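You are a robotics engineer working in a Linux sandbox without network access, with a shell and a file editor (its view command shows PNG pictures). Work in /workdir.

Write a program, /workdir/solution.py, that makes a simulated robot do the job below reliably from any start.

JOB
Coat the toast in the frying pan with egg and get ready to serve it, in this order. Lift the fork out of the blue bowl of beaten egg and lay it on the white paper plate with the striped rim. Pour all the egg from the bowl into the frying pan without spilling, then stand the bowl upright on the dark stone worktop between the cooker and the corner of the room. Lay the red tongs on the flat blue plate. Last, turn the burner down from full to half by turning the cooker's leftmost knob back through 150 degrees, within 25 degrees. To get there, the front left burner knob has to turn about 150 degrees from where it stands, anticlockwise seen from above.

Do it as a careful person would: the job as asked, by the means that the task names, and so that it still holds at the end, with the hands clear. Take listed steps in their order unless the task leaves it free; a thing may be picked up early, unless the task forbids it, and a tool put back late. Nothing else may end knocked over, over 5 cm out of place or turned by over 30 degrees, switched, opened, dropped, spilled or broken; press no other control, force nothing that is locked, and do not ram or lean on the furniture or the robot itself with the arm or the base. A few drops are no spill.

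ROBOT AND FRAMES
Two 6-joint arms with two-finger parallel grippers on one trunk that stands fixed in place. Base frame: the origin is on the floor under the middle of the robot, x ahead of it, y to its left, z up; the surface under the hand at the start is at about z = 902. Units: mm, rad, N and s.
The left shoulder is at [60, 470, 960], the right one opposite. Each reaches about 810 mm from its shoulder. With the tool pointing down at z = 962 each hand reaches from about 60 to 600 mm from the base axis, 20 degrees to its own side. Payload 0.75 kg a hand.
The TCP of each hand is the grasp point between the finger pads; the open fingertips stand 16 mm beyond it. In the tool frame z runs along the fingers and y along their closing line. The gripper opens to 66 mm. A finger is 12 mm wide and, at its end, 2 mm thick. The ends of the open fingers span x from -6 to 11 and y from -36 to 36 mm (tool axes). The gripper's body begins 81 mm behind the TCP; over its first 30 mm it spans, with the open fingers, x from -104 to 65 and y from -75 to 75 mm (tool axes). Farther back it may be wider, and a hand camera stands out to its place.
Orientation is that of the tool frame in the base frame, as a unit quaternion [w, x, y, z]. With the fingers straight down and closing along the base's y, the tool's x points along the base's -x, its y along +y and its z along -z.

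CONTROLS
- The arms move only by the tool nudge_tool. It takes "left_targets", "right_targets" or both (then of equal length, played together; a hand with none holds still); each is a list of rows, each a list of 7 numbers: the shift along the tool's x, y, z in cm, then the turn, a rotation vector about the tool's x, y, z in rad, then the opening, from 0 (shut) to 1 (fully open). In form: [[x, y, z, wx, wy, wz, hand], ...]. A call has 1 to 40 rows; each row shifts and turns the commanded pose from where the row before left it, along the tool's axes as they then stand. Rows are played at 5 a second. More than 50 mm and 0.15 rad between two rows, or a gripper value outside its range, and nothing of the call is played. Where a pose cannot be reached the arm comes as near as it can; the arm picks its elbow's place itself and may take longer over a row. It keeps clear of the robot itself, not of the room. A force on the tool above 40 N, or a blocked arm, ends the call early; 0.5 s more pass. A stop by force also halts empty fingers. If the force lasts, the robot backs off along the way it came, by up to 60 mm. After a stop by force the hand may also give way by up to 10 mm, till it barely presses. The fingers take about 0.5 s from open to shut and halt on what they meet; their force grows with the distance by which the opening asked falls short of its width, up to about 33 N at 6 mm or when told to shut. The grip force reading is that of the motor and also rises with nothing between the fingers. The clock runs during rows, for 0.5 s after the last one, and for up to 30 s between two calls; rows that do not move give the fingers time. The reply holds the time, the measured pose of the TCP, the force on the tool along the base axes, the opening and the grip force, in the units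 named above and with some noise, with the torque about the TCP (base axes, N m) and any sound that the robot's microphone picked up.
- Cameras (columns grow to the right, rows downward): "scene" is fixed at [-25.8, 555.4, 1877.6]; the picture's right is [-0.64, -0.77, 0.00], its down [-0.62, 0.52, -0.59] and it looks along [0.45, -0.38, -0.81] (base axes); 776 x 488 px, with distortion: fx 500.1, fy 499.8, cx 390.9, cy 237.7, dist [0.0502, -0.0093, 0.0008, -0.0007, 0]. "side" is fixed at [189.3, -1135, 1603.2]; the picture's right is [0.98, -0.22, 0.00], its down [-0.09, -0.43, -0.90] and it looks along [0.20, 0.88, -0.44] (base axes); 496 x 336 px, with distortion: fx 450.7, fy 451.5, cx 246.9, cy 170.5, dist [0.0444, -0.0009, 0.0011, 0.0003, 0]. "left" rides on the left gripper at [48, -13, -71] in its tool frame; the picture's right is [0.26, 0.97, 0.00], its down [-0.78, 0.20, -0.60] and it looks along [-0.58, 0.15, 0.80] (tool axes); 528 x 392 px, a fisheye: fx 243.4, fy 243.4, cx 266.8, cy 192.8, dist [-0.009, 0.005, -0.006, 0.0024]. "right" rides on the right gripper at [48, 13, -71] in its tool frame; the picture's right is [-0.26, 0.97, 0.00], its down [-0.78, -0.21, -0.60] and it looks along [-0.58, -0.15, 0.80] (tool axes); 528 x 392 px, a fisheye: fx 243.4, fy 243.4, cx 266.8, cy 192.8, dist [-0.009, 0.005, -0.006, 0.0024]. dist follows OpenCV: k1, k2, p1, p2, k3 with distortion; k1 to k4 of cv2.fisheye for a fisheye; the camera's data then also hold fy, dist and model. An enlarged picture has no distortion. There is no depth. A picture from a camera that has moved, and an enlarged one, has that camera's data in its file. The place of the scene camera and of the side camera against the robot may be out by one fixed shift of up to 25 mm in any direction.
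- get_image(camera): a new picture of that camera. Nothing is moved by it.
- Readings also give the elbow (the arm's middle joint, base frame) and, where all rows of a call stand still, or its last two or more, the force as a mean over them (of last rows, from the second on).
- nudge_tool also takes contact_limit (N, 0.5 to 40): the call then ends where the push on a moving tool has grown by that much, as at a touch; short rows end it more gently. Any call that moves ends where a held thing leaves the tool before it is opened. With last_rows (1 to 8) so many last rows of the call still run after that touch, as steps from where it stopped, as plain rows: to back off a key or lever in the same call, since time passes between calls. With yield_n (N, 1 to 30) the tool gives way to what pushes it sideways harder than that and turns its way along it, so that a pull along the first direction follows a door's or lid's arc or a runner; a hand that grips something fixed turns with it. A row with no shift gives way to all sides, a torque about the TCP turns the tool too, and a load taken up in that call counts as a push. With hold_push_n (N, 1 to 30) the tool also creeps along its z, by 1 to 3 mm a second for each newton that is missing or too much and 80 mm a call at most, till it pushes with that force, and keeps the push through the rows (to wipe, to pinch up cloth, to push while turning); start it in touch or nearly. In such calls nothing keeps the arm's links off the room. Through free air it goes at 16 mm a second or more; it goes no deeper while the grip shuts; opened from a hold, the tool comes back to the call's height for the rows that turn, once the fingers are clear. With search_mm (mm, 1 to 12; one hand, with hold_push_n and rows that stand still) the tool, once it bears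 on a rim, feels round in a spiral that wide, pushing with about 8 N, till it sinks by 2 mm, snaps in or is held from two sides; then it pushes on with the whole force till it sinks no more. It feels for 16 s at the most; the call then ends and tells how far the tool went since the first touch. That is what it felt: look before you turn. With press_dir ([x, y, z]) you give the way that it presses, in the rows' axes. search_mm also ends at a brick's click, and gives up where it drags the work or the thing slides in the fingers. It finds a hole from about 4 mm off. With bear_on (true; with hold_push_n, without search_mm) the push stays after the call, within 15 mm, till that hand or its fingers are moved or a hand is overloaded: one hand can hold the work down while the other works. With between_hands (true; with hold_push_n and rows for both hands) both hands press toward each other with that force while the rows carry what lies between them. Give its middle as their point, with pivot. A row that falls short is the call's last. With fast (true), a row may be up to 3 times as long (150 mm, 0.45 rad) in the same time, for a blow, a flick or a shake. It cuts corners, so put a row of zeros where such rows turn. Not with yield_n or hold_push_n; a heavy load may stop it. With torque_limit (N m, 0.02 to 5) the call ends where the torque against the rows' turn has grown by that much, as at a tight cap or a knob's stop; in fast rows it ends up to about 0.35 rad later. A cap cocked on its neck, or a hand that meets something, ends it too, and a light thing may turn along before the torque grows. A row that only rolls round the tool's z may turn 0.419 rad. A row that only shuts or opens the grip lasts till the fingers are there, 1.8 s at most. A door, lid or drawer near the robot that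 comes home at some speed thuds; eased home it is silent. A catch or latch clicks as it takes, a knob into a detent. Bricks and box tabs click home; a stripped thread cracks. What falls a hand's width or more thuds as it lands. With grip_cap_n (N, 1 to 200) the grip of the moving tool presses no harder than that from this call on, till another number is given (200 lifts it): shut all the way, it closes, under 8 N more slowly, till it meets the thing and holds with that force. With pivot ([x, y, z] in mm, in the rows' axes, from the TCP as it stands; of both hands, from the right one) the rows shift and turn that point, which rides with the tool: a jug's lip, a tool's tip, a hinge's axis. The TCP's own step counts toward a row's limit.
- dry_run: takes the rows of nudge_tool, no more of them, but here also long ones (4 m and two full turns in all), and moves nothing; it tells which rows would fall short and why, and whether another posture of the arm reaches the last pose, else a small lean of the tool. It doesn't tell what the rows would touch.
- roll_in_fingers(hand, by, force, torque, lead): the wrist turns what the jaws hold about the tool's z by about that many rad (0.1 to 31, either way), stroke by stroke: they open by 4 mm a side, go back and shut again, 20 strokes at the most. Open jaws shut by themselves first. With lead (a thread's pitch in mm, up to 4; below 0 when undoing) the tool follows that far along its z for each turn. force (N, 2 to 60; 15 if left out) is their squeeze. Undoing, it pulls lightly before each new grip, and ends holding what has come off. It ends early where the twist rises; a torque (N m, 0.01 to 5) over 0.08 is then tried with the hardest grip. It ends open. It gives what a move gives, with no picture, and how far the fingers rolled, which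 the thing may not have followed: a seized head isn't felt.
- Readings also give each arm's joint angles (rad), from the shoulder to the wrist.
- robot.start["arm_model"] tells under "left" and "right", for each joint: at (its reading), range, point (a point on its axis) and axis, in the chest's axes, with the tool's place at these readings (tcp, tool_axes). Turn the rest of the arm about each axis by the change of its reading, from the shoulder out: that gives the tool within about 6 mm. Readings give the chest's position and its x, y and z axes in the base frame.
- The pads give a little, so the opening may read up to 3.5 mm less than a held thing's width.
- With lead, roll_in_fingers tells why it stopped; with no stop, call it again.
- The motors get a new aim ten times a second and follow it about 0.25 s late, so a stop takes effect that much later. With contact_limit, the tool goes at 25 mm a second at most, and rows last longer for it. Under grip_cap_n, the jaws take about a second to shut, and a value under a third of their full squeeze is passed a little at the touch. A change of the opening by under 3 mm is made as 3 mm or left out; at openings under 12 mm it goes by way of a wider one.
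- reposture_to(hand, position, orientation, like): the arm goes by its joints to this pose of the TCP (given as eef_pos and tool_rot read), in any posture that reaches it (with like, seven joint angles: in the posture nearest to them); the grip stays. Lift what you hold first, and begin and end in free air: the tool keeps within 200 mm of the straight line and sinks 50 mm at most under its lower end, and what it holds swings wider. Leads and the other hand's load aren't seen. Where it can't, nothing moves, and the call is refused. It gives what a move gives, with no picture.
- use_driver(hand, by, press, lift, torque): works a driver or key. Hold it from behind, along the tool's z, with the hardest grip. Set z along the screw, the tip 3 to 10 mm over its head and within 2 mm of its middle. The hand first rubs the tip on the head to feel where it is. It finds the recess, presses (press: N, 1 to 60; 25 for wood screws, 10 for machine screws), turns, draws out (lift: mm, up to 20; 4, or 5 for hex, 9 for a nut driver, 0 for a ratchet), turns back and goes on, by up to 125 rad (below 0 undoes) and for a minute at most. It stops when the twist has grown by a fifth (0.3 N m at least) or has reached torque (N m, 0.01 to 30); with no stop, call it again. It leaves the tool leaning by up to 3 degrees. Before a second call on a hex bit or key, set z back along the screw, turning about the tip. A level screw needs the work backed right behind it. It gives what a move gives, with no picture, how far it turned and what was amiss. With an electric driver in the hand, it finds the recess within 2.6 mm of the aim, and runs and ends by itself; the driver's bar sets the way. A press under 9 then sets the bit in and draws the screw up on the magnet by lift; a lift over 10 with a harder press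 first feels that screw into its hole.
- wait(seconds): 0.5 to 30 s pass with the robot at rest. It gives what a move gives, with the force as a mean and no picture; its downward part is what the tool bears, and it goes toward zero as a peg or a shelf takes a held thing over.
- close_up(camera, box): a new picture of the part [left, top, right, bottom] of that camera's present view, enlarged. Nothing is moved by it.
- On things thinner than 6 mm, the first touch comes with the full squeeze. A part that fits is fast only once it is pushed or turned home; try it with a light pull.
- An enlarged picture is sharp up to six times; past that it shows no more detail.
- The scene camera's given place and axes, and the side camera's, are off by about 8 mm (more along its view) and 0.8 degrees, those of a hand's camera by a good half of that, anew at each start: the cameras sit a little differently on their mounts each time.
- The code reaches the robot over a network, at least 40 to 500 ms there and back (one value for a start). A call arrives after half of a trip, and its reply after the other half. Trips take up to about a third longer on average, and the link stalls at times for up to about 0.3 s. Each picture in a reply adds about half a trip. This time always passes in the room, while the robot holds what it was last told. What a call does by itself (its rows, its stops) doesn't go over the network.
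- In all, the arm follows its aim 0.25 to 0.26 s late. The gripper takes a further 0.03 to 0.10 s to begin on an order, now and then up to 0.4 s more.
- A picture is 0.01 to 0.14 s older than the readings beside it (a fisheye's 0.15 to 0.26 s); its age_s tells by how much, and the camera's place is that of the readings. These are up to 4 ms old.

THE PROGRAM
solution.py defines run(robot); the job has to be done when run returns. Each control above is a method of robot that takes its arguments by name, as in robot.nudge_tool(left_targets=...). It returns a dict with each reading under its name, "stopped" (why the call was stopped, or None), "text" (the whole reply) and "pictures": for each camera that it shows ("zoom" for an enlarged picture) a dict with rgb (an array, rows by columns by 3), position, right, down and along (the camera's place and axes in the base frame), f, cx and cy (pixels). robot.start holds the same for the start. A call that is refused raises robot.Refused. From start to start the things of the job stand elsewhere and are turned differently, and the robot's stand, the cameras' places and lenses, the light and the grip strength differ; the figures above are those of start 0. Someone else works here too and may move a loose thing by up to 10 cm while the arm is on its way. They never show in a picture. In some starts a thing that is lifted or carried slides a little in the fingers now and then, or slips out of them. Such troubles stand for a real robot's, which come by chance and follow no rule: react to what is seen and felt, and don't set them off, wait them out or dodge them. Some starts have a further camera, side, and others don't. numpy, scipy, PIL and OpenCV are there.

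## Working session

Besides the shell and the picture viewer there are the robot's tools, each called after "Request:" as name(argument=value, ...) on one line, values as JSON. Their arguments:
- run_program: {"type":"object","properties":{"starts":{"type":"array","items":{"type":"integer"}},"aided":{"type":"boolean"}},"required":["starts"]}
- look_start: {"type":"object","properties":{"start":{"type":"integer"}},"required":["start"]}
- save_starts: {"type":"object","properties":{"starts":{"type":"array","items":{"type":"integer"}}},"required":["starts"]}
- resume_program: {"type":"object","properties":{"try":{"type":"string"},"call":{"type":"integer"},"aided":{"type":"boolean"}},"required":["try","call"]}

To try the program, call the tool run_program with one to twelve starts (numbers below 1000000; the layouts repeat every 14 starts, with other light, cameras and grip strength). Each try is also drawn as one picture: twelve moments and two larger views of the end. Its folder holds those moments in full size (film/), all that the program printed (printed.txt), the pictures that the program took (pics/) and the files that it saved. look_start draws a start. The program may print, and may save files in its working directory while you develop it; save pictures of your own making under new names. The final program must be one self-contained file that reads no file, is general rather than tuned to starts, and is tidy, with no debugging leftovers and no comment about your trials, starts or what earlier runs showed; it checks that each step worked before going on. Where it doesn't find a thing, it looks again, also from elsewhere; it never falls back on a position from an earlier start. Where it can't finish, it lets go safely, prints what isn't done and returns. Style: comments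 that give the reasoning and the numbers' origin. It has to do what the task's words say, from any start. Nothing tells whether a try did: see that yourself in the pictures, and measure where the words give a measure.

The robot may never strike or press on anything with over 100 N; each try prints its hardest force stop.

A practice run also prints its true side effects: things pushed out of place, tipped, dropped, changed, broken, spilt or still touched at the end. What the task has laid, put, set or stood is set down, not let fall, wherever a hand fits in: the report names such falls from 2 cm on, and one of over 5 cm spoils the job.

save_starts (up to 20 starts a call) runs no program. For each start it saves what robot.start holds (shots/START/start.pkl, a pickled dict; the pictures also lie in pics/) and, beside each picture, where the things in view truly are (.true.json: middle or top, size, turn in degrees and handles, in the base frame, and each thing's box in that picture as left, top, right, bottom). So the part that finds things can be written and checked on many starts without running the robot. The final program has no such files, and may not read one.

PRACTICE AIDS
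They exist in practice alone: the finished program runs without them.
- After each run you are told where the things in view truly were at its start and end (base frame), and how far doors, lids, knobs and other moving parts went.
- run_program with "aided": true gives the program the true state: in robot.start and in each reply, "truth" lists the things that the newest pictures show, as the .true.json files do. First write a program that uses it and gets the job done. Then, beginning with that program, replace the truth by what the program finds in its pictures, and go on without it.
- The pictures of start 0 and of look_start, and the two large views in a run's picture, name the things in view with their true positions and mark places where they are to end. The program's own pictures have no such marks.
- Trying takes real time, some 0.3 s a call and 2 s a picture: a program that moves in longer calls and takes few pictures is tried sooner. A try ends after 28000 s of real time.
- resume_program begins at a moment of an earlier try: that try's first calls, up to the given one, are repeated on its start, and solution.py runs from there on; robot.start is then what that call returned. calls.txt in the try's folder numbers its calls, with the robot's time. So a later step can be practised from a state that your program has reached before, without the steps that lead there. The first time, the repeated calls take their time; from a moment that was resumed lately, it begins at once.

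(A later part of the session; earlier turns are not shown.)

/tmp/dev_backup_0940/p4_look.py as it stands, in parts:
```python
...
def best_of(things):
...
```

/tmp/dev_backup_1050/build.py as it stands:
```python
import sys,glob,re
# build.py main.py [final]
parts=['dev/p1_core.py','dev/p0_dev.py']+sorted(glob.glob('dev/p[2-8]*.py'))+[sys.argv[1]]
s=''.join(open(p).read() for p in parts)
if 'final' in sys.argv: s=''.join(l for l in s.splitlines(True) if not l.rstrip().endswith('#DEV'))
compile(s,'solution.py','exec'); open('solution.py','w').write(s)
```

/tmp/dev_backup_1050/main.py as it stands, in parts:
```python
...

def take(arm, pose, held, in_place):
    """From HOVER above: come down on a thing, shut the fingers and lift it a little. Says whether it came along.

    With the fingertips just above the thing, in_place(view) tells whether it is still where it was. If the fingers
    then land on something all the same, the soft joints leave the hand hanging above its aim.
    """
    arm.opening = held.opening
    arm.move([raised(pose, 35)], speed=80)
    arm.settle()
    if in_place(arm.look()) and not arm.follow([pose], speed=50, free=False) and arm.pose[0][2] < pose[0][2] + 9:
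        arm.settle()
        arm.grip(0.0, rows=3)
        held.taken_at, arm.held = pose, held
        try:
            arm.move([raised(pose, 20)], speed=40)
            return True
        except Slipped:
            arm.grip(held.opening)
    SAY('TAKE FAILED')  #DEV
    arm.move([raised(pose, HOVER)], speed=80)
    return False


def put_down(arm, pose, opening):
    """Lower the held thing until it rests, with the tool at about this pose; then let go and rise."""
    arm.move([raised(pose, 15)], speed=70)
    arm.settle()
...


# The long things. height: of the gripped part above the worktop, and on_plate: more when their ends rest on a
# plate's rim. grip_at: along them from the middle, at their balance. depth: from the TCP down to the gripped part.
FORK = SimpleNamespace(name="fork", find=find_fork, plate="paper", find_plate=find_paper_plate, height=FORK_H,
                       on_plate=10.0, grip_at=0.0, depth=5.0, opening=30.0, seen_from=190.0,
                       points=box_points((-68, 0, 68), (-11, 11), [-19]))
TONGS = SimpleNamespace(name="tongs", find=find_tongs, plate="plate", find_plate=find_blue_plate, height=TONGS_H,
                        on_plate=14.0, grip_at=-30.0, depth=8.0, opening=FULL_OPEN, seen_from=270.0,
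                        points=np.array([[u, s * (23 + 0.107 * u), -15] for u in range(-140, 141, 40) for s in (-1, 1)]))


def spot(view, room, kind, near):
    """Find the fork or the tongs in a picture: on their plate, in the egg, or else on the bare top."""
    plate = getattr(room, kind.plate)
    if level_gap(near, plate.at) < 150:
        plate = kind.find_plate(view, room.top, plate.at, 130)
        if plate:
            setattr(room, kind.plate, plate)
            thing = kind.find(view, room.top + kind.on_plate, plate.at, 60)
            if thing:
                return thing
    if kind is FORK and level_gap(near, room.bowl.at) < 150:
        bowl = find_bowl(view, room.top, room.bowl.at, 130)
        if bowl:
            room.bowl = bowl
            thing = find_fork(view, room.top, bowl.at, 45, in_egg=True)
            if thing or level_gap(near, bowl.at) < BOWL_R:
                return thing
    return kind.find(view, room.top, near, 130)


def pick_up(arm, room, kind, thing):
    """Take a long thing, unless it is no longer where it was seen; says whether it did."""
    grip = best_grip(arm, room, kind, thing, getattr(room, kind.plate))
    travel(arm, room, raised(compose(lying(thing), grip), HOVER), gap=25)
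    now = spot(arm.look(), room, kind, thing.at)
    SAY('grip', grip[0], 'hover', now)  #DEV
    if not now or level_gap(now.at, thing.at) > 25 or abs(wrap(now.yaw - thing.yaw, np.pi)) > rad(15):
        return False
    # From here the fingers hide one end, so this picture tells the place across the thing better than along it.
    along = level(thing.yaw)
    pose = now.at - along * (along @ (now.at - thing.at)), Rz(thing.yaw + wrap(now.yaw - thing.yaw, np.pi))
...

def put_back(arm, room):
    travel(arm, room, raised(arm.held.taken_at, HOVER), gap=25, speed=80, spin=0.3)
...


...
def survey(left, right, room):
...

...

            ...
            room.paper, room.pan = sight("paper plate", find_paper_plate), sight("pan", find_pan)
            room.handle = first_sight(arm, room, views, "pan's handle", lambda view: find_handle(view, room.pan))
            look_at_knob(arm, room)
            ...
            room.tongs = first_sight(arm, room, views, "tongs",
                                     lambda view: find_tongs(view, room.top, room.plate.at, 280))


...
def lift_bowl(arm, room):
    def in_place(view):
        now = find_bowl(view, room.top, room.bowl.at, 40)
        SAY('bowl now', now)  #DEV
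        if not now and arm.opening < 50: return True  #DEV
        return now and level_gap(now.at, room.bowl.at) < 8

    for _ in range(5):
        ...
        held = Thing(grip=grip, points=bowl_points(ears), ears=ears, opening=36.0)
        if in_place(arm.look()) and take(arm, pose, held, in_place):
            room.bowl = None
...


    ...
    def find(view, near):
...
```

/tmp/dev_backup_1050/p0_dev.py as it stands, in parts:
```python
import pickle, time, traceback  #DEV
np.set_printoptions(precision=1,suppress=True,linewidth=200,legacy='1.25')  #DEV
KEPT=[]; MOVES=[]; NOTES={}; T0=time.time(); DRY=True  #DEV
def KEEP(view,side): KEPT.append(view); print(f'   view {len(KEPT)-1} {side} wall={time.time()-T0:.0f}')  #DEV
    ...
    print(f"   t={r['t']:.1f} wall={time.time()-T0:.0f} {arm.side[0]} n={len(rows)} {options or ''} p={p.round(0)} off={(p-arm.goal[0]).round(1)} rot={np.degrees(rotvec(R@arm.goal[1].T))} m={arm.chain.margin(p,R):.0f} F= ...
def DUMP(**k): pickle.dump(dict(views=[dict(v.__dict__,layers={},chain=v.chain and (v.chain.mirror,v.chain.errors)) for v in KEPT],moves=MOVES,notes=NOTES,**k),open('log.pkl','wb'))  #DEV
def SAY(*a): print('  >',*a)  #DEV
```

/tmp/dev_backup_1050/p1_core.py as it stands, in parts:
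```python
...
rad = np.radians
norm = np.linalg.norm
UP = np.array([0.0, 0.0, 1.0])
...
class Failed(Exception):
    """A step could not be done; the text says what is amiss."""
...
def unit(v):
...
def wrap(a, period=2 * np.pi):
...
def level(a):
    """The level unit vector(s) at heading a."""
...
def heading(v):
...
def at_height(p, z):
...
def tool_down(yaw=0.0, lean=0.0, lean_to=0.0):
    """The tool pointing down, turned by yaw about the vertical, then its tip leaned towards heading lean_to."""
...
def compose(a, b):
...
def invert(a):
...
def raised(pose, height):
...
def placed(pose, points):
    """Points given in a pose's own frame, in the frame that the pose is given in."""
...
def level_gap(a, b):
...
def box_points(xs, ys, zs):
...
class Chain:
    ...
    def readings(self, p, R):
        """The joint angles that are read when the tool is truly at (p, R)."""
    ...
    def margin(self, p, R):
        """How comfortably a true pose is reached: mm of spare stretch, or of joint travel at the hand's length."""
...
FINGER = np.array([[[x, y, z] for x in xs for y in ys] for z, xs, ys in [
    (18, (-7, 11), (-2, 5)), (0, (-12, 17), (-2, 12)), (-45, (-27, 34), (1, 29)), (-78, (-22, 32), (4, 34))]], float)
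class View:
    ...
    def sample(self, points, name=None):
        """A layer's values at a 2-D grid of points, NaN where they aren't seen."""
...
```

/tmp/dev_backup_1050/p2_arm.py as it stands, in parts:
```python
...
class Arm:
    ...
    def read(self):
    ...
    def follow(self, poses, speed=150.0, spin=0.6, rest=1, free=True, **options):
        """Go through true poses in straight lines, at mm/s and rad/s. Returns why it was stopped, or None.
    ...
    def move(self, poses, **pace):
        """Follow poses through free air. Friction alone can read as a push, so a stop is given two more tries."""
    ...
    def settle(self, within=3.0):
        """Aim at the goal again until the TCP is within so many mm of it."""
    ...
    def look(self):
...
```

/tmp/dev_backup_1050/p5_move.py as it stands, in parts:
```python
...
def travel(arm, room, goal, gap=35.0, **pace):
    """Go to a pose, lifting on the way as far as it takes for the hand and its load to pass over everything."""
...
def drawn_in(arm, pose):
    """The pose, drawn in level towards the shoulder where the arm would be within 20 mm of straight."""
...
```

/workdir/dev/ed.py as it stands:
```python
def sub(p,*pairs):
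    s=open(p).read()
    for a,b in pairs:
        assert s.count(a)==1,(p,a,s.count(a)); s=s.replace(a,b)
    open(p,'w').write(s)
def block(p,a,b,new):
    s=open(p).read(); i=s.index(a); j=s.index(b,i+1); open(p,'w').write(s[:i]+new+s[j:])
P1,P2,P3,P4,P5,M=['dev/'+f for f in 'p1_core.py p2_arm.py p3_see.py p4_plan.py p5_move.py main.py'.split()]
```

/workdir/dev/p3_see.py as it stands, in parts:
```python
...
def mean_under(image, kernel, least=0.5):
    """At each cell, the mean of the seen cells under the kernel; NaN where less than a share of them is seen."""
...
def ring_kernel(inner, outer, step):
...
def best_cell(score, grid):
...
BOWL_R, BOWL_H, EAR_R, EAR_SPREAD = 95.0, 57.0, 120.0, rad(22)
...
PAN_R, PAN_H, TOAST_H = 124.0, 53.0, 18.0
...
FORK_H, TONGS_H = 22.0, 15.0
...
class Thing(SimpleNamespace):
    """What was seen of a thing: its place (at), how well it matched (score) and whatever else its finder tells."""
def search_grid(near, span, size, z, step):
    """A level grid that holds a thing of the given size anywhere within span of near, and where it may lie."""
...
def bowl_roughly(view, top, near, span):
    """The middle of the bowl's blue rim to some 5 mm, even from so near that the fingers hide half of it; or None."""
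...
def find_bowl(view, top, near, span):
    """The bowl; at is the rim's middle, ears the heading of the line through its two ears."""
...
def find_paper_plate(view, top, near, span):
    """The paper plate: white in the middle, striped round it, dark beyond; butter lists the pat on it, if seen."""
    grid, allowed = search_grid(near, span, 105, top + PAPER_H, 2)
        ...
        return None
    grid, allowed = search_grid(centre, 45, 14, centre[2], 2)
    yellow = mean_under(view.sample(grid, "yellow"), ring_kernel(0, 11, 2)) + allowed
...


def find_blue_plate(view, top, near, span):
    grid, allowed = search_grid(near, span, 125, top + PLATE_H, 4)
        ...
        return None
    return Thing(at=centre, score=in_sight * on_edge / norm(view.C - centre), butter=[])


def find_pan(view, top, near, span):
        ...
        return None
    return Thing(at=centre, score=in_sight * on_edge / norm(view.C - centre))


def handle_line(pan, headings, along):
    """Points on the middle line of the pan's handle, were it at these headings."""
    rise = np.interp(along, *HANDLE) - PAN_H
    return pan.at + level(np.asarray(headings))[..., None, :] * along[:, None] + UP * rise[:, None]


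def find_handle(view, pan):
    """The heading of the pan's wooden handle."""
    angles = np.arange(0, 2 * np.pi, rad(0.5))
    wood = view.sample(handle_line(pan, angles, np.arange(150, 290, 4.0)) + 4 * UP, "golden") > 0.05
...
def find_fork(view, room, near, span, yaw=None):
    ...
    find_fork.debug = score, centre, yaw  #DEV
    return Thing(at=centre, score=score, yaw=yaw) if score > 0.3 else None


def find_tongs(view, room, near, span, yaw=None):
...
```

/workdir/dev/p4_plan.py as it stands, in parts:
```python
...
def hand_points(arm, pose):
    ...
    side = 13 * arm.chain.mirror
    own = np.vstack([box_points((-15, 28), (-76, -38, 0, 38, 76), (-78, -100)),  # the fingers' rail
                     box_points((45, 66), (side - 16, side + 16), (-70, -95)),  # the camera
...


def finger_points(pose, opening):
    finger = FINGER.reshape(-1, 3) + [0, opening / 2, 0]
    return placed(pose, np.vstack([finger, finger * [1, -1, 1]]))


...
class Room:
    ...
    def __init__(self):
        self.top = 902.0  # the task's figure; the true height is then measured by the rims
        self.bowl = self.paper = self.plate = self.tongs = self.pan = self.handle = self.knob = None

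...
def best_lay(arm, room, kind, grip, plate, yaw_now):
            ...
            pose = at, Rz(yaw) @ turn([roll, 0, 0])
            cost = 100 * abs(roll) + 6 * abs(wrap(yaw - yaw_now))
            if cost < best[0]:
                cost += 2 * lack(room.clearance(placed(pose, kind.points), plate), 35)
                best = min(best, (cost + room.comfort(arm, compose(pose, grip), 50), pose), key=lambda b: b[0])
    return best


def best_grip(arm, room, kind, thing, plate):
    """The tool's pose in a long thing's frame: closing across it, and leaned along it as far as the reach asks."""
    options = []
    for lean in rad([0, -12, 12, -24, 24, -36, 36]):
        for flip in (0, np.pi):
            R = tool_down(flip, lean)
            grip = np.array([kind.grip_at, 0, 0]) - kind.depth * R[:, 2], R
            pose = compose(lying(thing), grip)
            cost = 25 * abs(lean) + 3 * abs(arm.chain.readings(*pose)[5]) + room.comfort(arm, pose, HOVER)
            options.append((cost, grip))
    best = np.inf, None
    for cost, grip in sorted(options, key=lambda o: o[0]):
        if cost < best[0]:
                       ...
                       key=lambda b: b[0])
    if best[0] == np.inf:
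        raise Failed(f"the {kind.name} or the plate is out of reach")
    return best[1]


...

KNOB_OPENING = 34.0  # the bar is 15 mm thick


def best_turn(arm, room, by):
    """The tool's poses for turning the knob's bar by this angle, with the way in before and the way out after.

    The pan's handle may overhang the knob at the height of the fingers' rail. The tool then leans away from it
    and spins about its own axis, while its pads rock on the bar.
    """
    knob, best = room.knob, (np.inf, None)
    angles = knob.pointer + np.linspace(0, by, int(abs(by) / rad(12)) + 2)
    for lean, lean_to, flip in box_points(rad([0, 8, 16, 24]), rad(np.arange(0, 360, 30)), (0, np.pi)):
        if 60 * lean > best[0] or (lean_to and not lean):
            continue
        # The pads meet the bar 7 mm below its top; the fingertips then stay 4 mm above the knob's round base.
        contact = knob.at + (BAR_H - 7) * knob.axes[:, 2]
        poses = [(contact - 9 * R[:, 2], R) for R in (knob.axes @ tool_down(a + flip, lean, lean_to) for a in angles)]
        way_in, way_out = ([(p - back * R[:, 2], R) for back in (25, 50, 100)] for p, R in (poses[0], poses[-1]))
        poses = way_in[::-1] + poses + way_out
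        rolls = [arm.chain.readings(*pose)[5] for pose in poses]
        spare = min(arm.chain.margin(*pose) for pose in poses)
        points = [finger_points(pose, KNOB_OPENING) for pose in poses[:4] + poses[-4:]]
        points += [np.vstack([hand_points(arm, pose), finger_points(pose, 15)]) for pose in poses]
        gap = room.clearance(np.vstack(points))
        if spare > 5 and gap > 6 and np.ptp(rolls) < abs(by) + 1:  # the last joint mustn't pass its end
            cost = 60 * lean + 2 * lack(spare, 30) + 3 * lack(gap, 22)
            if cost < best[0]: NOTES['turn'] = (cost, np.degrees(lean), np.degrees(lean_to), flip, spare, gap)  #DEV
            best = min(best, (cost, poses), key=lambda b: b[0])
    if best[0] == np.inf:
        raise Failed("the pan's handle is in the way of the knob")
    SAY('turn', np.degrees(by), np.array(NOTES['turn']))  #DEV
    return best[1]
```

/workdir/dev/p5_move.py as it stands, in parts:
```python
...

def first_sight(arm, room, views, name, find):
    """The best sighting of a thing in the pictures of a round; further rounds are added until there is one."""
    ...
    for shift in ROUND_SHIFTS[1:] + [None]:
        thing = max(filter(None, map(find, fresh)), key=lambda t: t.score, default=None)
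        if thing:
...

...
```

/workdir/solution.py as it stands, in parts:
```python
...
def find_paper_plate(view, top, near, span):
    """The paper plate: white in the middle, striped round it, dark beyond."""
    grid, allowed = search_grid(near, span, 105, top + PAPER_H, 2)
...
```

```bash
cd /workdir && python3 - <<'E'
exec(open('dev/ed.py').read())
block(P3,'''    grid, allowed = search_grid(centre, 45, 14''','def find_blue_plate','''    return Thing(at=centre, score=in_sight * on_edge / norm(view.C - centre))


def find_butter(view, plate):
    """The pale yellow pat of butter on the paper plate; offset is from the plate's middle."""
    grid, allowed = search_grid(plate.at, 45, 14, plate.at[2] - 4, 2)
    yellow = mean_under(view.sample(grid, "yellow"), ring_kernel(0, 11, 2)) + allowed
    score, centre = best_cell(yellow - np.nanmedian(np.r_[yellow.ravel(), 0]), grid)
    return Thing(offset=centre - plate.at, score=unit(view.C - centre)[2]) if score > 0.02 else None


''')
sub(P3,("dark beyond; butter lists the pat on it, if seen.","dark beyond."),(', butter=[])',')'),('if score > 0.3 else None','if score > 0.5 else None'))
sub(P4,('self.bowl = self.paper = self.plate = self.tongs = self.pan = self.handle = self.knob = None','self.bowl = self.paper = self.butter = self.plate = self.tongs = self.pan = self.handle = self.knob = None'),
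('''            cost = 100 * abs(roll) + 6 * abs(wrap(yaw - yaw_now))
''','''            cost = 100 * abs(roll) + 6 * abs(wrap(yaw - yaw_now))
            if plate is room.paper and room.butter:  # the pat is 30 mm square, and soft
                cost += lack(abs(room.butter.offset @ level(yaw + np.pi / 2)), 30)
'''))
block(P4,'def best_grip(','    best = np.inf, None\n    for cost, grip in sorted','''def best_grip(arm, room, kind, thing, plate):
    """The tool's pose in a long thing's frame: closing across it, and leaned along it as far as the reach asks."""
    options = []
    for lean, flip, grip_at in box_points(rad([0, -12, 12, -24, 24, -36, 36]), (0, np.pi), kind.grips):
        R = tool_down(flip, lean)
        grip = np.array([grip_at, 0, 0]) - kind.depth * R[:, 2], R
        pose = compose(lying(thing), grip)
        cost = 25 * abs(lean) + 3 * abs(arm.chain.readings(*pose)[5]) + 0.3 * abs(grip_at - kind.grips[0])
        cost += 3 * lack(room.clearance(finger_points(pose, kind.opening)[np.r_[:4, 16:20]]), 10)  # the fingertips
        options.append((cost + room.comfort(arm, pose, HOVER), grip))
''')
# knob planner
block(P4,'KNOB_OPENING = ','    if best[0] == np.inf:\n        raise Failed("the pan\'s handle','''KNOB_OPENING = 34.0  # the bar is 15 mm thick


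def best_turn(arm, room, by):
    """The tool's poses for turning the knob's bar by this angle, with the way in before and the way out after.

    The pan's handle may overhang the knob at the height of the fingers' rail. The tool then leans away from it
    and spins about its own axis, while its pads rock on the bar.
    """
    knob, best = room.knob, (np.inf, None)
    line = handle_line(room.pan, room.handle.yaw, np.arange(PAN_R, 290, 3.0))
    handle = cKDTree(np.vstack([line + side * level(room.handle.yaw + np.pi / 2) for side in (-5, 5)]))
    angles = knob.pointer + np.linspace(0, by, int(abs(by) / rad(12)) + 2)
    for lean, lean_to, flip in box_points(rad([0, 8, 16, 20, 24, 28]), rad(np.arange(0, 360, 20)), (0, np.pi)):
        if 80 * lean > best[0] or (lean_to and not lean):
            continue
        # The pads meet the bar 7 mm below its top; the fingertips then stay 4 mm above the knob's round base.
        contact = knob.at + (BAR_H - 7) * knob.axes[:, 2]
        poses = [(contact - 9 * R[:, 2], R) for R in (knob.axes @ tool_down(a + flip, lean, lean_to) for a in angles)]
        way_in, way_out = ([(p - back * R[:, 2], R) for back in (25, 50, 100)] for p, R in (poses[0], poses[-1]))
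        poses = way_in[::-1] + poses + way_out
        rolls = [arm.chain.readings(*pose)[5] for pose in poses]
        spare = min(arm.chain.margin(*pose) for pose in poses)
        points = [finger_points(pose, KNOB_OPENING) for pose in poses[:4] + poses[-4:]]
        points += [np.vstack([hand_points(arm, pose), finger_points(pose, 15)]) for pose in poses]
        gap = handle.query(np.vstack(points))[0].min() - 10
        if spare > 5 and gap > 0 and np.ptp(rolls) < abs(by) + 1:  # the last joint mustn't pass its end
            cost = 80 * lean + 2 * lack(spare, 30) + 3 * lack(gap, 18)
            if cost < best[0]: NOTES['turn'] = (cost, np.degrees(lean), np.degrees(lean_to), flip, spare, gap)  #DEV
            best = min(best, (cost, poses), key=lambda b: b[0])
''')
sub(P4,('box_points((-15, 28), (-76, -38, 0, 38, 76), (-78, -100))','box_points((-15, 6, 28), np.linspace(-76, 76, 9), (-78, -100))'),
('''    finger = FINGER.reshape(-1, 3) + [0, opening / 2, 0]
    return placed(pose, np.vstack([finger, finger * [1, -1, 1]]))
''','''    """Points that outline both fingers, from the tips upwards."""
    sections = np.insert(FINGER, [2, 3], (FINGER[1:3] + FINGER[2:]) / 2, axis=0) + [0, opening / 2, 0]
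    return placed(pose, np.concatenate([sections, sections * [1, -1, 1]], 1).reshape(-1, 3))
'''),('[np.r_[:4, 16:20]]','[:8]'))

block(M,'def take(','def put_down','''def take(arm, pose, held, in_place):
    """From HOVER above: come down on a thing, shut the fingers and lift it a little. Says whether it came along.

    Twice on the way, last with the fingertips just above it, in_place(view) tells whether it is still there. If the
    fingers land on something all the same, the soft joints leave the hand hanging above its aim.
    """
    if not in_place(arm.look()):
        return False
    arm.opening = held.opening
    arm.move([raised(pose, 35)], speed=80)
    arm.settle()
    if in_place(arm.look()) and not arm.follow([pose], speed=50, free=False) and arm.pose[0][2] < pose[0][2] + 9:
        arm.settle()
        arm.grip(0.0, rows=3)
        held.taken_at, arm.held = pose, held
        try:
            arm.move([raised(pose, 20)], speed=40)
            return True
        except Slipped:
            arm.grip(held.opening)
    SAY('TAKE FAILED')  #DEV
    arm.move([raised(pose, HOVER)], speed=80)
    return False


''')
block(M,'# The long things.','def put_back','''# The long things. height: of the gripped part above the worktop, and on_plate: more when their ends rest on a
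# plate's rim. grips: along them from the middle, the first at their balance. depth: from the TCP down to the
# gripped part. opening: 9 mm a side more than their width there.
FORK = SimpleNamespace(name="fork", find=find_fork, plate="paper", find_plate=find_paper_plate, height=FORK_H,
                       on_plate=10.0, grips=[0], depth=5.0, opening=30.0, seen_from=190.0,
                       points=box_points((-68, 0, 68), (-11, 11), [-19]))
TONGS = SimpleNamespace(name="tongs", find=find_tongs, plate="plate", find_plate=find_blue_plate, height=TONGS_H,
                        on_plate=14.0, grips=[-30, -55, -80], depth=8.0, opening=58.0, seen_from=270.0,
                        points=box_points(range(-140, 141, 40), (-25, 25), [-15]))


def spot(view, room, kind, near):
    """Find the fork or the tongs in a picture: on their plate, in the egg, or else on the bare top."""
    plate, z = getattr(room, kind.plate), room.top + kind.height
    if level_gap(near, plate.at) < 150:
        plate = kind.find_plate(view, room.top, plate.at, 130)
        if plate:
            setattr(room, kind.plate, plate)
            thing = kind.find(view, room, at_height(plate.at, z + kind.on_plate), 60)
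            if thing:
                return thing
    if kind is FORK and level_gap(near, room.bowl.at) < 150:
        bowl = find_bowl(view, room.top, room.bowl.at, 130)
        if bowl:
            room.bowl = bowl
            thing = find_fork(view, room, at_height(bowl.at, z), 39)
            if thing or level_gap(near, bowl.at) < BOWL_R:
                return thing
    return kind.find(view, room, at_height(near, z), 130)


def pick_up(arm, room, kind, thing):
    """Take a long thing, unless it is no longer where it was seen; says whether it did."""
    def in_place(view):
        now = kind.find(view, room, thing.at, 30, thing.yaw)
        SAY('in place', now, kind.find.debug[0])  #DEV
        # The fingers hide one end, so these pictures tell the place across the thing better than along it.
        return now and abs((now.at - thing.at) @ level(thing.yaw + np.pi / 2)) < 7

    grip = best_grip(arm, room, kind, thing, getattr(room, kind.plate))
    SAY('grip', grip[0])  #DEV
    pose = compose(lying(thing), grip)
    travel(arm, room, raised(pose, HOVER), gap=25)
    return take(arm, pose, Thing(grip=grip, points=kind.points, opening=kind.opening), in_place)


def put_on_plate(arm, room, kind):
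    """Carry the held thing over its plate, follow the plate if it was moved meanwhile, and lay the thing down."""
    grip = arm.held.grip
    for _ in range(4):
        plate = getattr(room, kind.plate)
        cost, pose = best_lay(arm, room, kind, grip, plate, heading(compose(arm.pose, invert(grip))[1][:, 0]))
        SAY('lay', cost, pose and np.degrees(heading(pose[1][:, 0])))  #DEV
        if cost == np.inf:
            break
        travel(arm, room, raised(compose(pose, grip), 50), gap=25)
        seen = kind.find_plate(arm.look(), room.top, plate.at, 130) or look_past_load(arm, room, kind, plate)
        SAY('plate', seen)  #DEV
        if not seen:
            break
        setattr(room, kind.plate, seen)
        if level_gap(seen.at, plate.at) < 20:
            return put_down(arm, compose((at_height(seen.at, pose[0][2]), pose[1]), grip), kind.opening)
    put_back(arm, room)  # to be taken anew, with a grip that suits the plate's new place


def look_past_load(arm, room, kind, plate):
    """The shut fingers hide much of the picture, so look from higher up with the plate well to one side of them."""
    p, R = arm.pose
    for side in (-1, 1):
        travel(arm, room, drawn_in(arm, (p + 110 * UP + 90 * side * R[:, 1] + 40 * unit(at_height(R[:, 0], 0)), R)))
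        seen = kind.find_plate(arm.look(), room.top, plate.at, 150)
        SAY('plate from above', seen)  #DEV
        if seen:
            break
    travel(arm, room, (p, R), gap=25)
    return seen


''')
sub(M,('''find_tongs(view, room.top, room.plate.at, 280))''','''find_tongs(view, room, at_height(room.plate.at, room.top + TONGS_H), 280))'''),
('''            room.handle = first_sight(''','''            room.butter = best_of(find_butter(view, room.paper) for view in views)
            SAY('butter', room.butter)  #DEV
            room.handle = first_sight('''),
('''        now = find_bowl(view, room.top, room.bowl.at, 40)
        SAY('bowl now', now)  #DEV
        if not now and arm.opening < 50: return True  #DEV
        return now and level_gap(now.at, room.bowl.at) < 8
''','''        now = bowl_roughly(view, room.top, room.bowl.at, 40)
        SAY('bowl now', now)  #DEV
        return now is not None and level_gap(now, room.bowl.at) < 13
'''),('if in_place(arm.look()) and take(arm, pose, held, in_place):','if take(arm, pose, held, in_place):'))
sub(P5,('max(filter(None, map(find, fresh)), key=lambda t: t.score, default=None)','best_of(map(find, fresh))'),
('def first_sight(','''def best_of(sightings):
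    return max(filter(None, sightings), key=lambda thing: thing.score, default=None)


def first_sight('''))
s=open('dev/p0_dev.py').read()
s=s.replace("KEPT=[];","_TR=[]  #DEV\ndef TRACE(*a):  #DEV\n    _TR.append(' '.join(map(str,a)))  #DEV\nKEPT=[];").replace('print(','TRACE(').replace("def DUMP(**k): ","def DUMP(**k): open('trace.txt','w').write('\\n'.join(_TR)); ")
s=s.replace("def SAY(*a): TRACE('  >',*a)","def SAY(*a): TRACE('  >',re.sub(r'(\\.\\d{3})\\d+',r'\\1',' '.join(map(str,a)).replace('Thing(at=array','(').replace('array','')))").replace('import pickle,','import re, pickle,')
open('dev/p0_dev.py','w').write(s)
E
cat dev/p0_dev.py | cut -c1-250; python3 dev/build.py dev/main.py; sed -n 30,60p dev/plantest.py; time python3 dev/plantest.py
```

```text
import re, pickle, time, traceback  #DEV
np.set_printoptions(precision=1,suppress=True,linewidth=200,legacy='1.25')  #DEV
_TR=[]  #DEV
def TRACE(*a):  #DEV
    _TR.append(' '.join(map(str,a)))  #DEV
KEPT=[]; MOVES=[]; NOTES={}; T0=time.time(); DRY=True  #DEV
def KEEP(view,side): KEPT.append(view); TRACE(f'   view {len(KEPT)-1} {side} wall={time.time()-T0:.0f}')  #DEV
def LOG(arm,rows,options,free=False):  #DEV
    r=arm.reply; p,R=arm.pose; F=np.array(r[arm.side+'_ft_force']); MOVES.append((arm.side,arm.chain.inverse(*arm.told),arm.chain.inverse(*arm.read),F,r[arm.side+'_wrist_torque'],len(rows),arm.way.copy(),free,arm.chain.readings(*arm.goal),bool(arm.he
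    TRACE(f"   t={r['t']:.1f} wall={time.time()-T0:.0f} {arm.side[0]} n={len(rows)} {options or ''} p={p.round(0)} off={(p-arm.goal[0]).round(1)} rot={np.degrees(rotvec(R@arm.goal[1].T))} m={arm.chain.margin(p,R):.0f} F={F.round(0)} w={arm.width} g={
def DUMP(**k): open('trace.txt','w').write('\n'.join(_TR)); pickle.dump(dict(views=[dict(v.__dict__,layers={},chain=v.chain and (v.chain.mirror,v.chain.errors)) for v in KEPT],moves=MOVES,notes=NOTES,**k),open('log.pkl','wb'))  #DEV
def SAY(*a): TRACE('  >',re.sub(r'(\.\d{3})\d+',r'\1',' '.join(map(str,a)).replace('Thing(at=array','(').replace('array','')))  #DEV
        yaw,g=best_rim_grip(L,room); t1=time.time()-t; b=room.bowl; room.bowl=None; ears=b.ears-yaw
        c,pour=best_pour(L,room,g,ears,pours_for(L,room,g),(b.at+80*UP,Rz(yaw))); P=bowl_points(ears)
        hs=[pour_pose(L,room,g,P,pour,a) for a in rad([0,11,22,33,44,66,100])]
        out.append(f"\n    bowl yaw={np.degrees(yaw):.0f} lean={np.degrees(np.arcsin(g[0][1]/12)):.0f} camz={g[1][2,0]:.1f} c={c:.0f} pour={np.degrees(pour[:2])},{pour[2]} h={np.array([h for _,h in hs]).round()} m={np.array([L.chain.margin(*compose(p,g)) for p,_ in hs]).round()} {t1:.1f}s")
        L.held=Thing(grip=g,points=P); q=compose(hs[0][0],g); L.reply=dict(L.reply,left_eef_pos=q[0],left_tool_rot=np.roll(Rotation.from_matrix(q[1]).as_quat(),1))
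        t=time.time(); p=best_stand(L,room); out.append(f"stand {p[0][:2]-room.knob.at[:2]} {np.degrees(heading(p[1][:,0])):.0f} {time.time()-t:.1f}s"); room.bowl=b
    except Failed as e: out.append(str(e))
    t=time.time()
    try: best_turn(L,room,rad(150)); out.append(f"\n    turn {np.array(NOTES['turn'])} {time.time()-t:.1f}s")
    except Failed as e: out.append(str(e))
    print(*out,sep=' | ')
if __name__=='__main__' and len(sys.argv)==1:
    for s in range(14): test(layout(s),s)

if __name__=='__main__' and len(sys.argv)>1:
    rng=np.random.default_rng(0)
    for s in (0,1,3,12,13):
      for name in sys.argv[1:]:
        for a in rad([0,90,180,270]):
            r=layout(s); d=90*level(a); th=getattr(r,name); th.at=th.at+d
            if name=='bowl': r.fork.at=r.fork.at+d
            test(r,f'{s} {name} {d[:2].round()}')
0 | fork lean,flip=(0.0, 1) m=58 lay c=1 yaw=-180 roll=0 m=86 0.0s | tongs lean,flip=(-36.0, 0) m=137 lay c=12 yaw=-135 roll=0 m=48 1.0s | 
    bowl yaw=100 lean=-30 camz=0.5 c=24 pour=[-135.  120.],45 h=[134. 131. 126. 119. 111.  91. 122.] m=[81. 63. 46. 55. 66. 87. 98.] 1.6s | stand [215. 205.] 105 0.0s | 
    turn [ 28.2  20.  300.    3.1  69.3  17.9] 0.8s
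1 | fork lean,flip=(0.0, 0) m=43 lay c=1 yaw=0 roll=0 m=46 0.0s | tongs lean,flip=(-24.0, 1) m=170 lay c=5 yaw=-135 roll=0 m=60 0.3s | 
    bowl yaw=90 lean=-40 camz=0.6 c=10 pour=[-135.  135.],0 h=[134. 131. 126. 119. 111.  91.  82.] m=[85. 61. 38. 41. 46. 58. 67.] 1.7s | stand [215. 230.] 75 0.0s | 
    turn [31.6 20.  60.   3.1 57.2 16.8] 0.8s
2 | fork lean,flip=(0.0, 0) m=43 lay c=1 yaw=0 roll=0 m=139 0.0s | tongs lean,flip=(12.0, 1) m=110 lay c=5 yaw=-45 roll=0 m=47 0.1s | 
    bowl yaw=90 lean=-40 camz=0.6 c=10 pour=[-135.  135.],0 h=[134. 131. 126. 119. 111.  91.  82.] m=[85. 61. 38. 41. 46. 58. 67.] 1.7s | stand [240. 205.] 90 0.0s | 
    turn [31.6 20.  60.   3.1 57.2 16.8] 0.8s
3 | fork lean,flip=(12.0, 1) m=40 lay c=1 yaw=-15 roll=0 m=75 0.0s | tongs lean,flip=(12.0, 1) m=74 lay c=8 yaw=-15 roll=0 m=50 0.2s | 
    bowl yaw=120 lean=-40 camz=0.6 c=28 pour=[-135.  135.],45 h=[134. 131. 126. 119. 111.  91. 101.] m=[87. 64. 43. 48. 55. 70. 80.] 1.4s | stand [215. 230.] 75 0.0s | 
    turn [31.6 20.  60.   3.1 49.1 16.8] 0.8s
4 | fork lean,flip=(12.0, 1) m=40 lay c=1 yaw=-15 roll=0 m=59 0.0s | tongs lean,flip=(24.0, 1) m=59 lay c=10 yaw=-30 roll=0 m=57 0.4s | 
    bowl yaw=120 lean=-40 camz=0.6 c=28 pour=[-135.  135.],45 h=[134. 131. 126. 119. 111.  91. 101.] m=[87. 64. 43. 48. 55. 70. 80.] 1.4s | stand [215. 230.] 75 0.0s | 
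    turn [31.6 20.  60.   3.1 49.1 16.8] 0.8s
5 | fork lean,flip=(12.0, 1) m=40 lay c=1 yaw=-15 roll=0 m=66 0.0s | tongs lean,flip=(24.0, 1) m=59 lay c=14 yaw=45 roll=0 m=64 0.9s | 
    bowl yaw=120 lean=-40 camz=0.6 c=28 pour=[-135.  135.],45 h=[134. 131. 126. 119. 111.  91. 101.] m=[87. 64. 43. 48. 55. 70. 80.] 1.4s | stand [215. 230.] 75 0.0s | 
    turn [31.6 20.  60.   3.1 49.1 16.8] 0.8s
6 | fork lean,flip=(0.0, 0) m=43 lay c=1 yaw=0 roll=0 m=47 0.0s | tongs lean,flip=(-24.0, 1) m=170 lay c=5 yaw=-135 roll=0 m=60 0.3s | 
    bowl yaw=90 lean=-40 camz=0.6 c=10 pour=[-135.  135.],0 h=[134. 131. 126. 119. 111.  91.  82.] m=[85. 61. 38. 41. 46. 58. 67.] 1.7s | stand [215. 230.] 75 0.0s | 
    turn [31.6 20.  60.   3.1 57.2 16.8] 0.8s
7 | fork lean,flip=(12.0, 1) m=40 lay c=1 yaw=-15 roll=0 m=59 0.0s | tongs lean,flip=(24.0, 1) m=59 lay c=14 yaw=45 roll=0 m=64 0.8s | 
    bowl yaw=120 lean=-40 camz=0.6 c=28 pour=[-135.  135.],45 h=[134. 131. 126. 119. 111.  91. 101.] m=[87. 64. 43. 48. 55. 70. 80.] 1.4s | stand [215. 230.] 105 0.0s | 
    turn [31.6 20.  60.   3.1 49.1 16.8] 0.8s
8 | fork lean,flip=(12.0, 0) m=56 lay c=16 yaw=15 roll=0 m=33 0.0s | tongs lean,flip=(-36.0, 0) m=137 lay c=12 yaw=-135 roll=0 m=41 1.0s | 
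    bowl yaw=100 lean=-30 camz=0.5 c=21 pour=[-135.  120.],30 h=[134. 131. 126. 119. 111.  94. 128.] m=[78. 59. 41. 49. 59. 77. 87.] 1.7s | stand [215. 230.] 105 0.0s | 
    turn [31.6 20.  60.   3.1 94.5 16.8] 0.8s
9 | fork lean,flip=(12.0, 1) m=40 lay c=1 yaw=-15 roll=0 m=47 0.0s | tongs lean,flip=(12.0, 1) m=74 lay c=19 yaw=45 roll=0 m=38 0.6s | 
    bowl yaw=120 lean=-40 camz=0.6 c=28 pour=[-135.  135.],45 h=[134. 131. 126. 119. 111.  91. 101.] m=[87. 64. 43. 48. 55. 70. 80.] 1.4s | stand [190. 205.] 90 0.0s | 
    turn [31.6 20.  60.   3.1 49.1 16.8] 0.8s
10 | fork lean,flip=(0.0, 0) m=43 lay c=1 yaw=0 roll=0 m=119 0.0s | tongs lean,flip=(0.0, 1) m=129 lay c=5 yaw=-45 roll=0 m=42 0.0s | 
    bowl yaw=90 lean=-40 camz=0.6 c=10 pour=[-135.  135.],0 h=[134. 131. 126. 119. 111.  91.  82.] m=[85. 61. 38. 41. 46. 58. 67.] 1.7s | stand [215. 230.] 75 0.0s | 
    turn [31.6 20.  60.   3.1 57.2 16.8] 0.8s
11 | fork lean,flip=(12.0, 0) m=97 lay c=1 yaw=0 roll=0 m=47 0.1s | tongs lean,flip=(-24.0, 1) m=153 lay c=5 yaw=-135 roll=0 m=44 0.3s | 
    bowl yaw=100 lean=-30 camz=0.5 c=13 pour=[-135.  135.],0 h=[134. 131. 126. 119. 111.  91.  85.] m=[79. 57. 37. 43. 51. 68. 84.] 1.9s | stand [215. 230.] 75 0.0s | 
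    turn [ 31.6  20.   60.    3.1 103.3  16.8] 0.8s
12 | fork lean,flip=(24.0, 1) m=34 lay c=1 yaw=0 roll=0 m=40 0.0s | tongs lean,flip=(12.0, 0) m=48 lay c=13 yaw=30 roll=0 m=40 0.6s | 
    bowl yaw=100 lean=-30 camz=0.5 c=21 pour=[-135.  120.],30 h=[134. 131. 126. 119. 111.  94. 128.] m=[78. 59. 41. 49. 59. 77. 87.] 1.6s | stand [215. 230.] 105 0.0s | 
    turn [31.6 20.  60.   3.1 94.5 16.8] 0.8s
13 | fork lean,flip=(24.0, 1) m=55 lay c=1 yaw=0 roll=0 m=43 0.0s | tongs lean,flip=(36.0, 0) m=46 lay c=16 yaw=60 roll=0 m=61 1.2s | 
    bowl yaw=120 lean=-40 camz=0.6 c=28 pour=[-135.  135.],45 h=[134. 131. 126. 119. 111.  91. 101.] m=[87. 64. 43. 48. 55. 70. 80.] 1.3s | stand [215. 230.] 75 0.0s | 
    turn [31.6 20.  60.   3.1 49.1 16.8] 0.8s
real	0m45.283s
user	0m45.153s
sys	0m0.056s
```

```bash
cd /workdir; ls; ls dev runs; wc -l dev/p*.py dev/main.py solution.py
```

```text
dev
pics
runs
shots
solution.py
start0
tr.py
dev:
base0.py
build.py
cam.py
ed.py
fitq.py
load.py
load0.py
main.py
mont.py
p0_dev.py
p1_core.py
p2_arm.py
p3_see.py
p4_plan.py
p5_move.py
plantest.py
poses.py
resume.py
sfm.py
show.py
x1.py
x2.py
x3.py

runs:
003_start1
004_start1
004_start14
004_start3
005_start3
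006_start3
007_start3
008_start3
009_start3
010_start3
011_start0
011_start2
011_start5
012_start0
012_start2
012_start4
012_start5
012_start6
012_start7
    12 dev/p0_dev.py
   382 dev/p1_core.py
   105 dev/p2_arm.py
   338 dev/p3_see.py
   264 dev/p4_plan.py
   133 dev/p5_move.py
    51 dev/plantest.py
     9 dev/poses.py
   384 dev/main.py
  1618 solution.py
  3296 total
```

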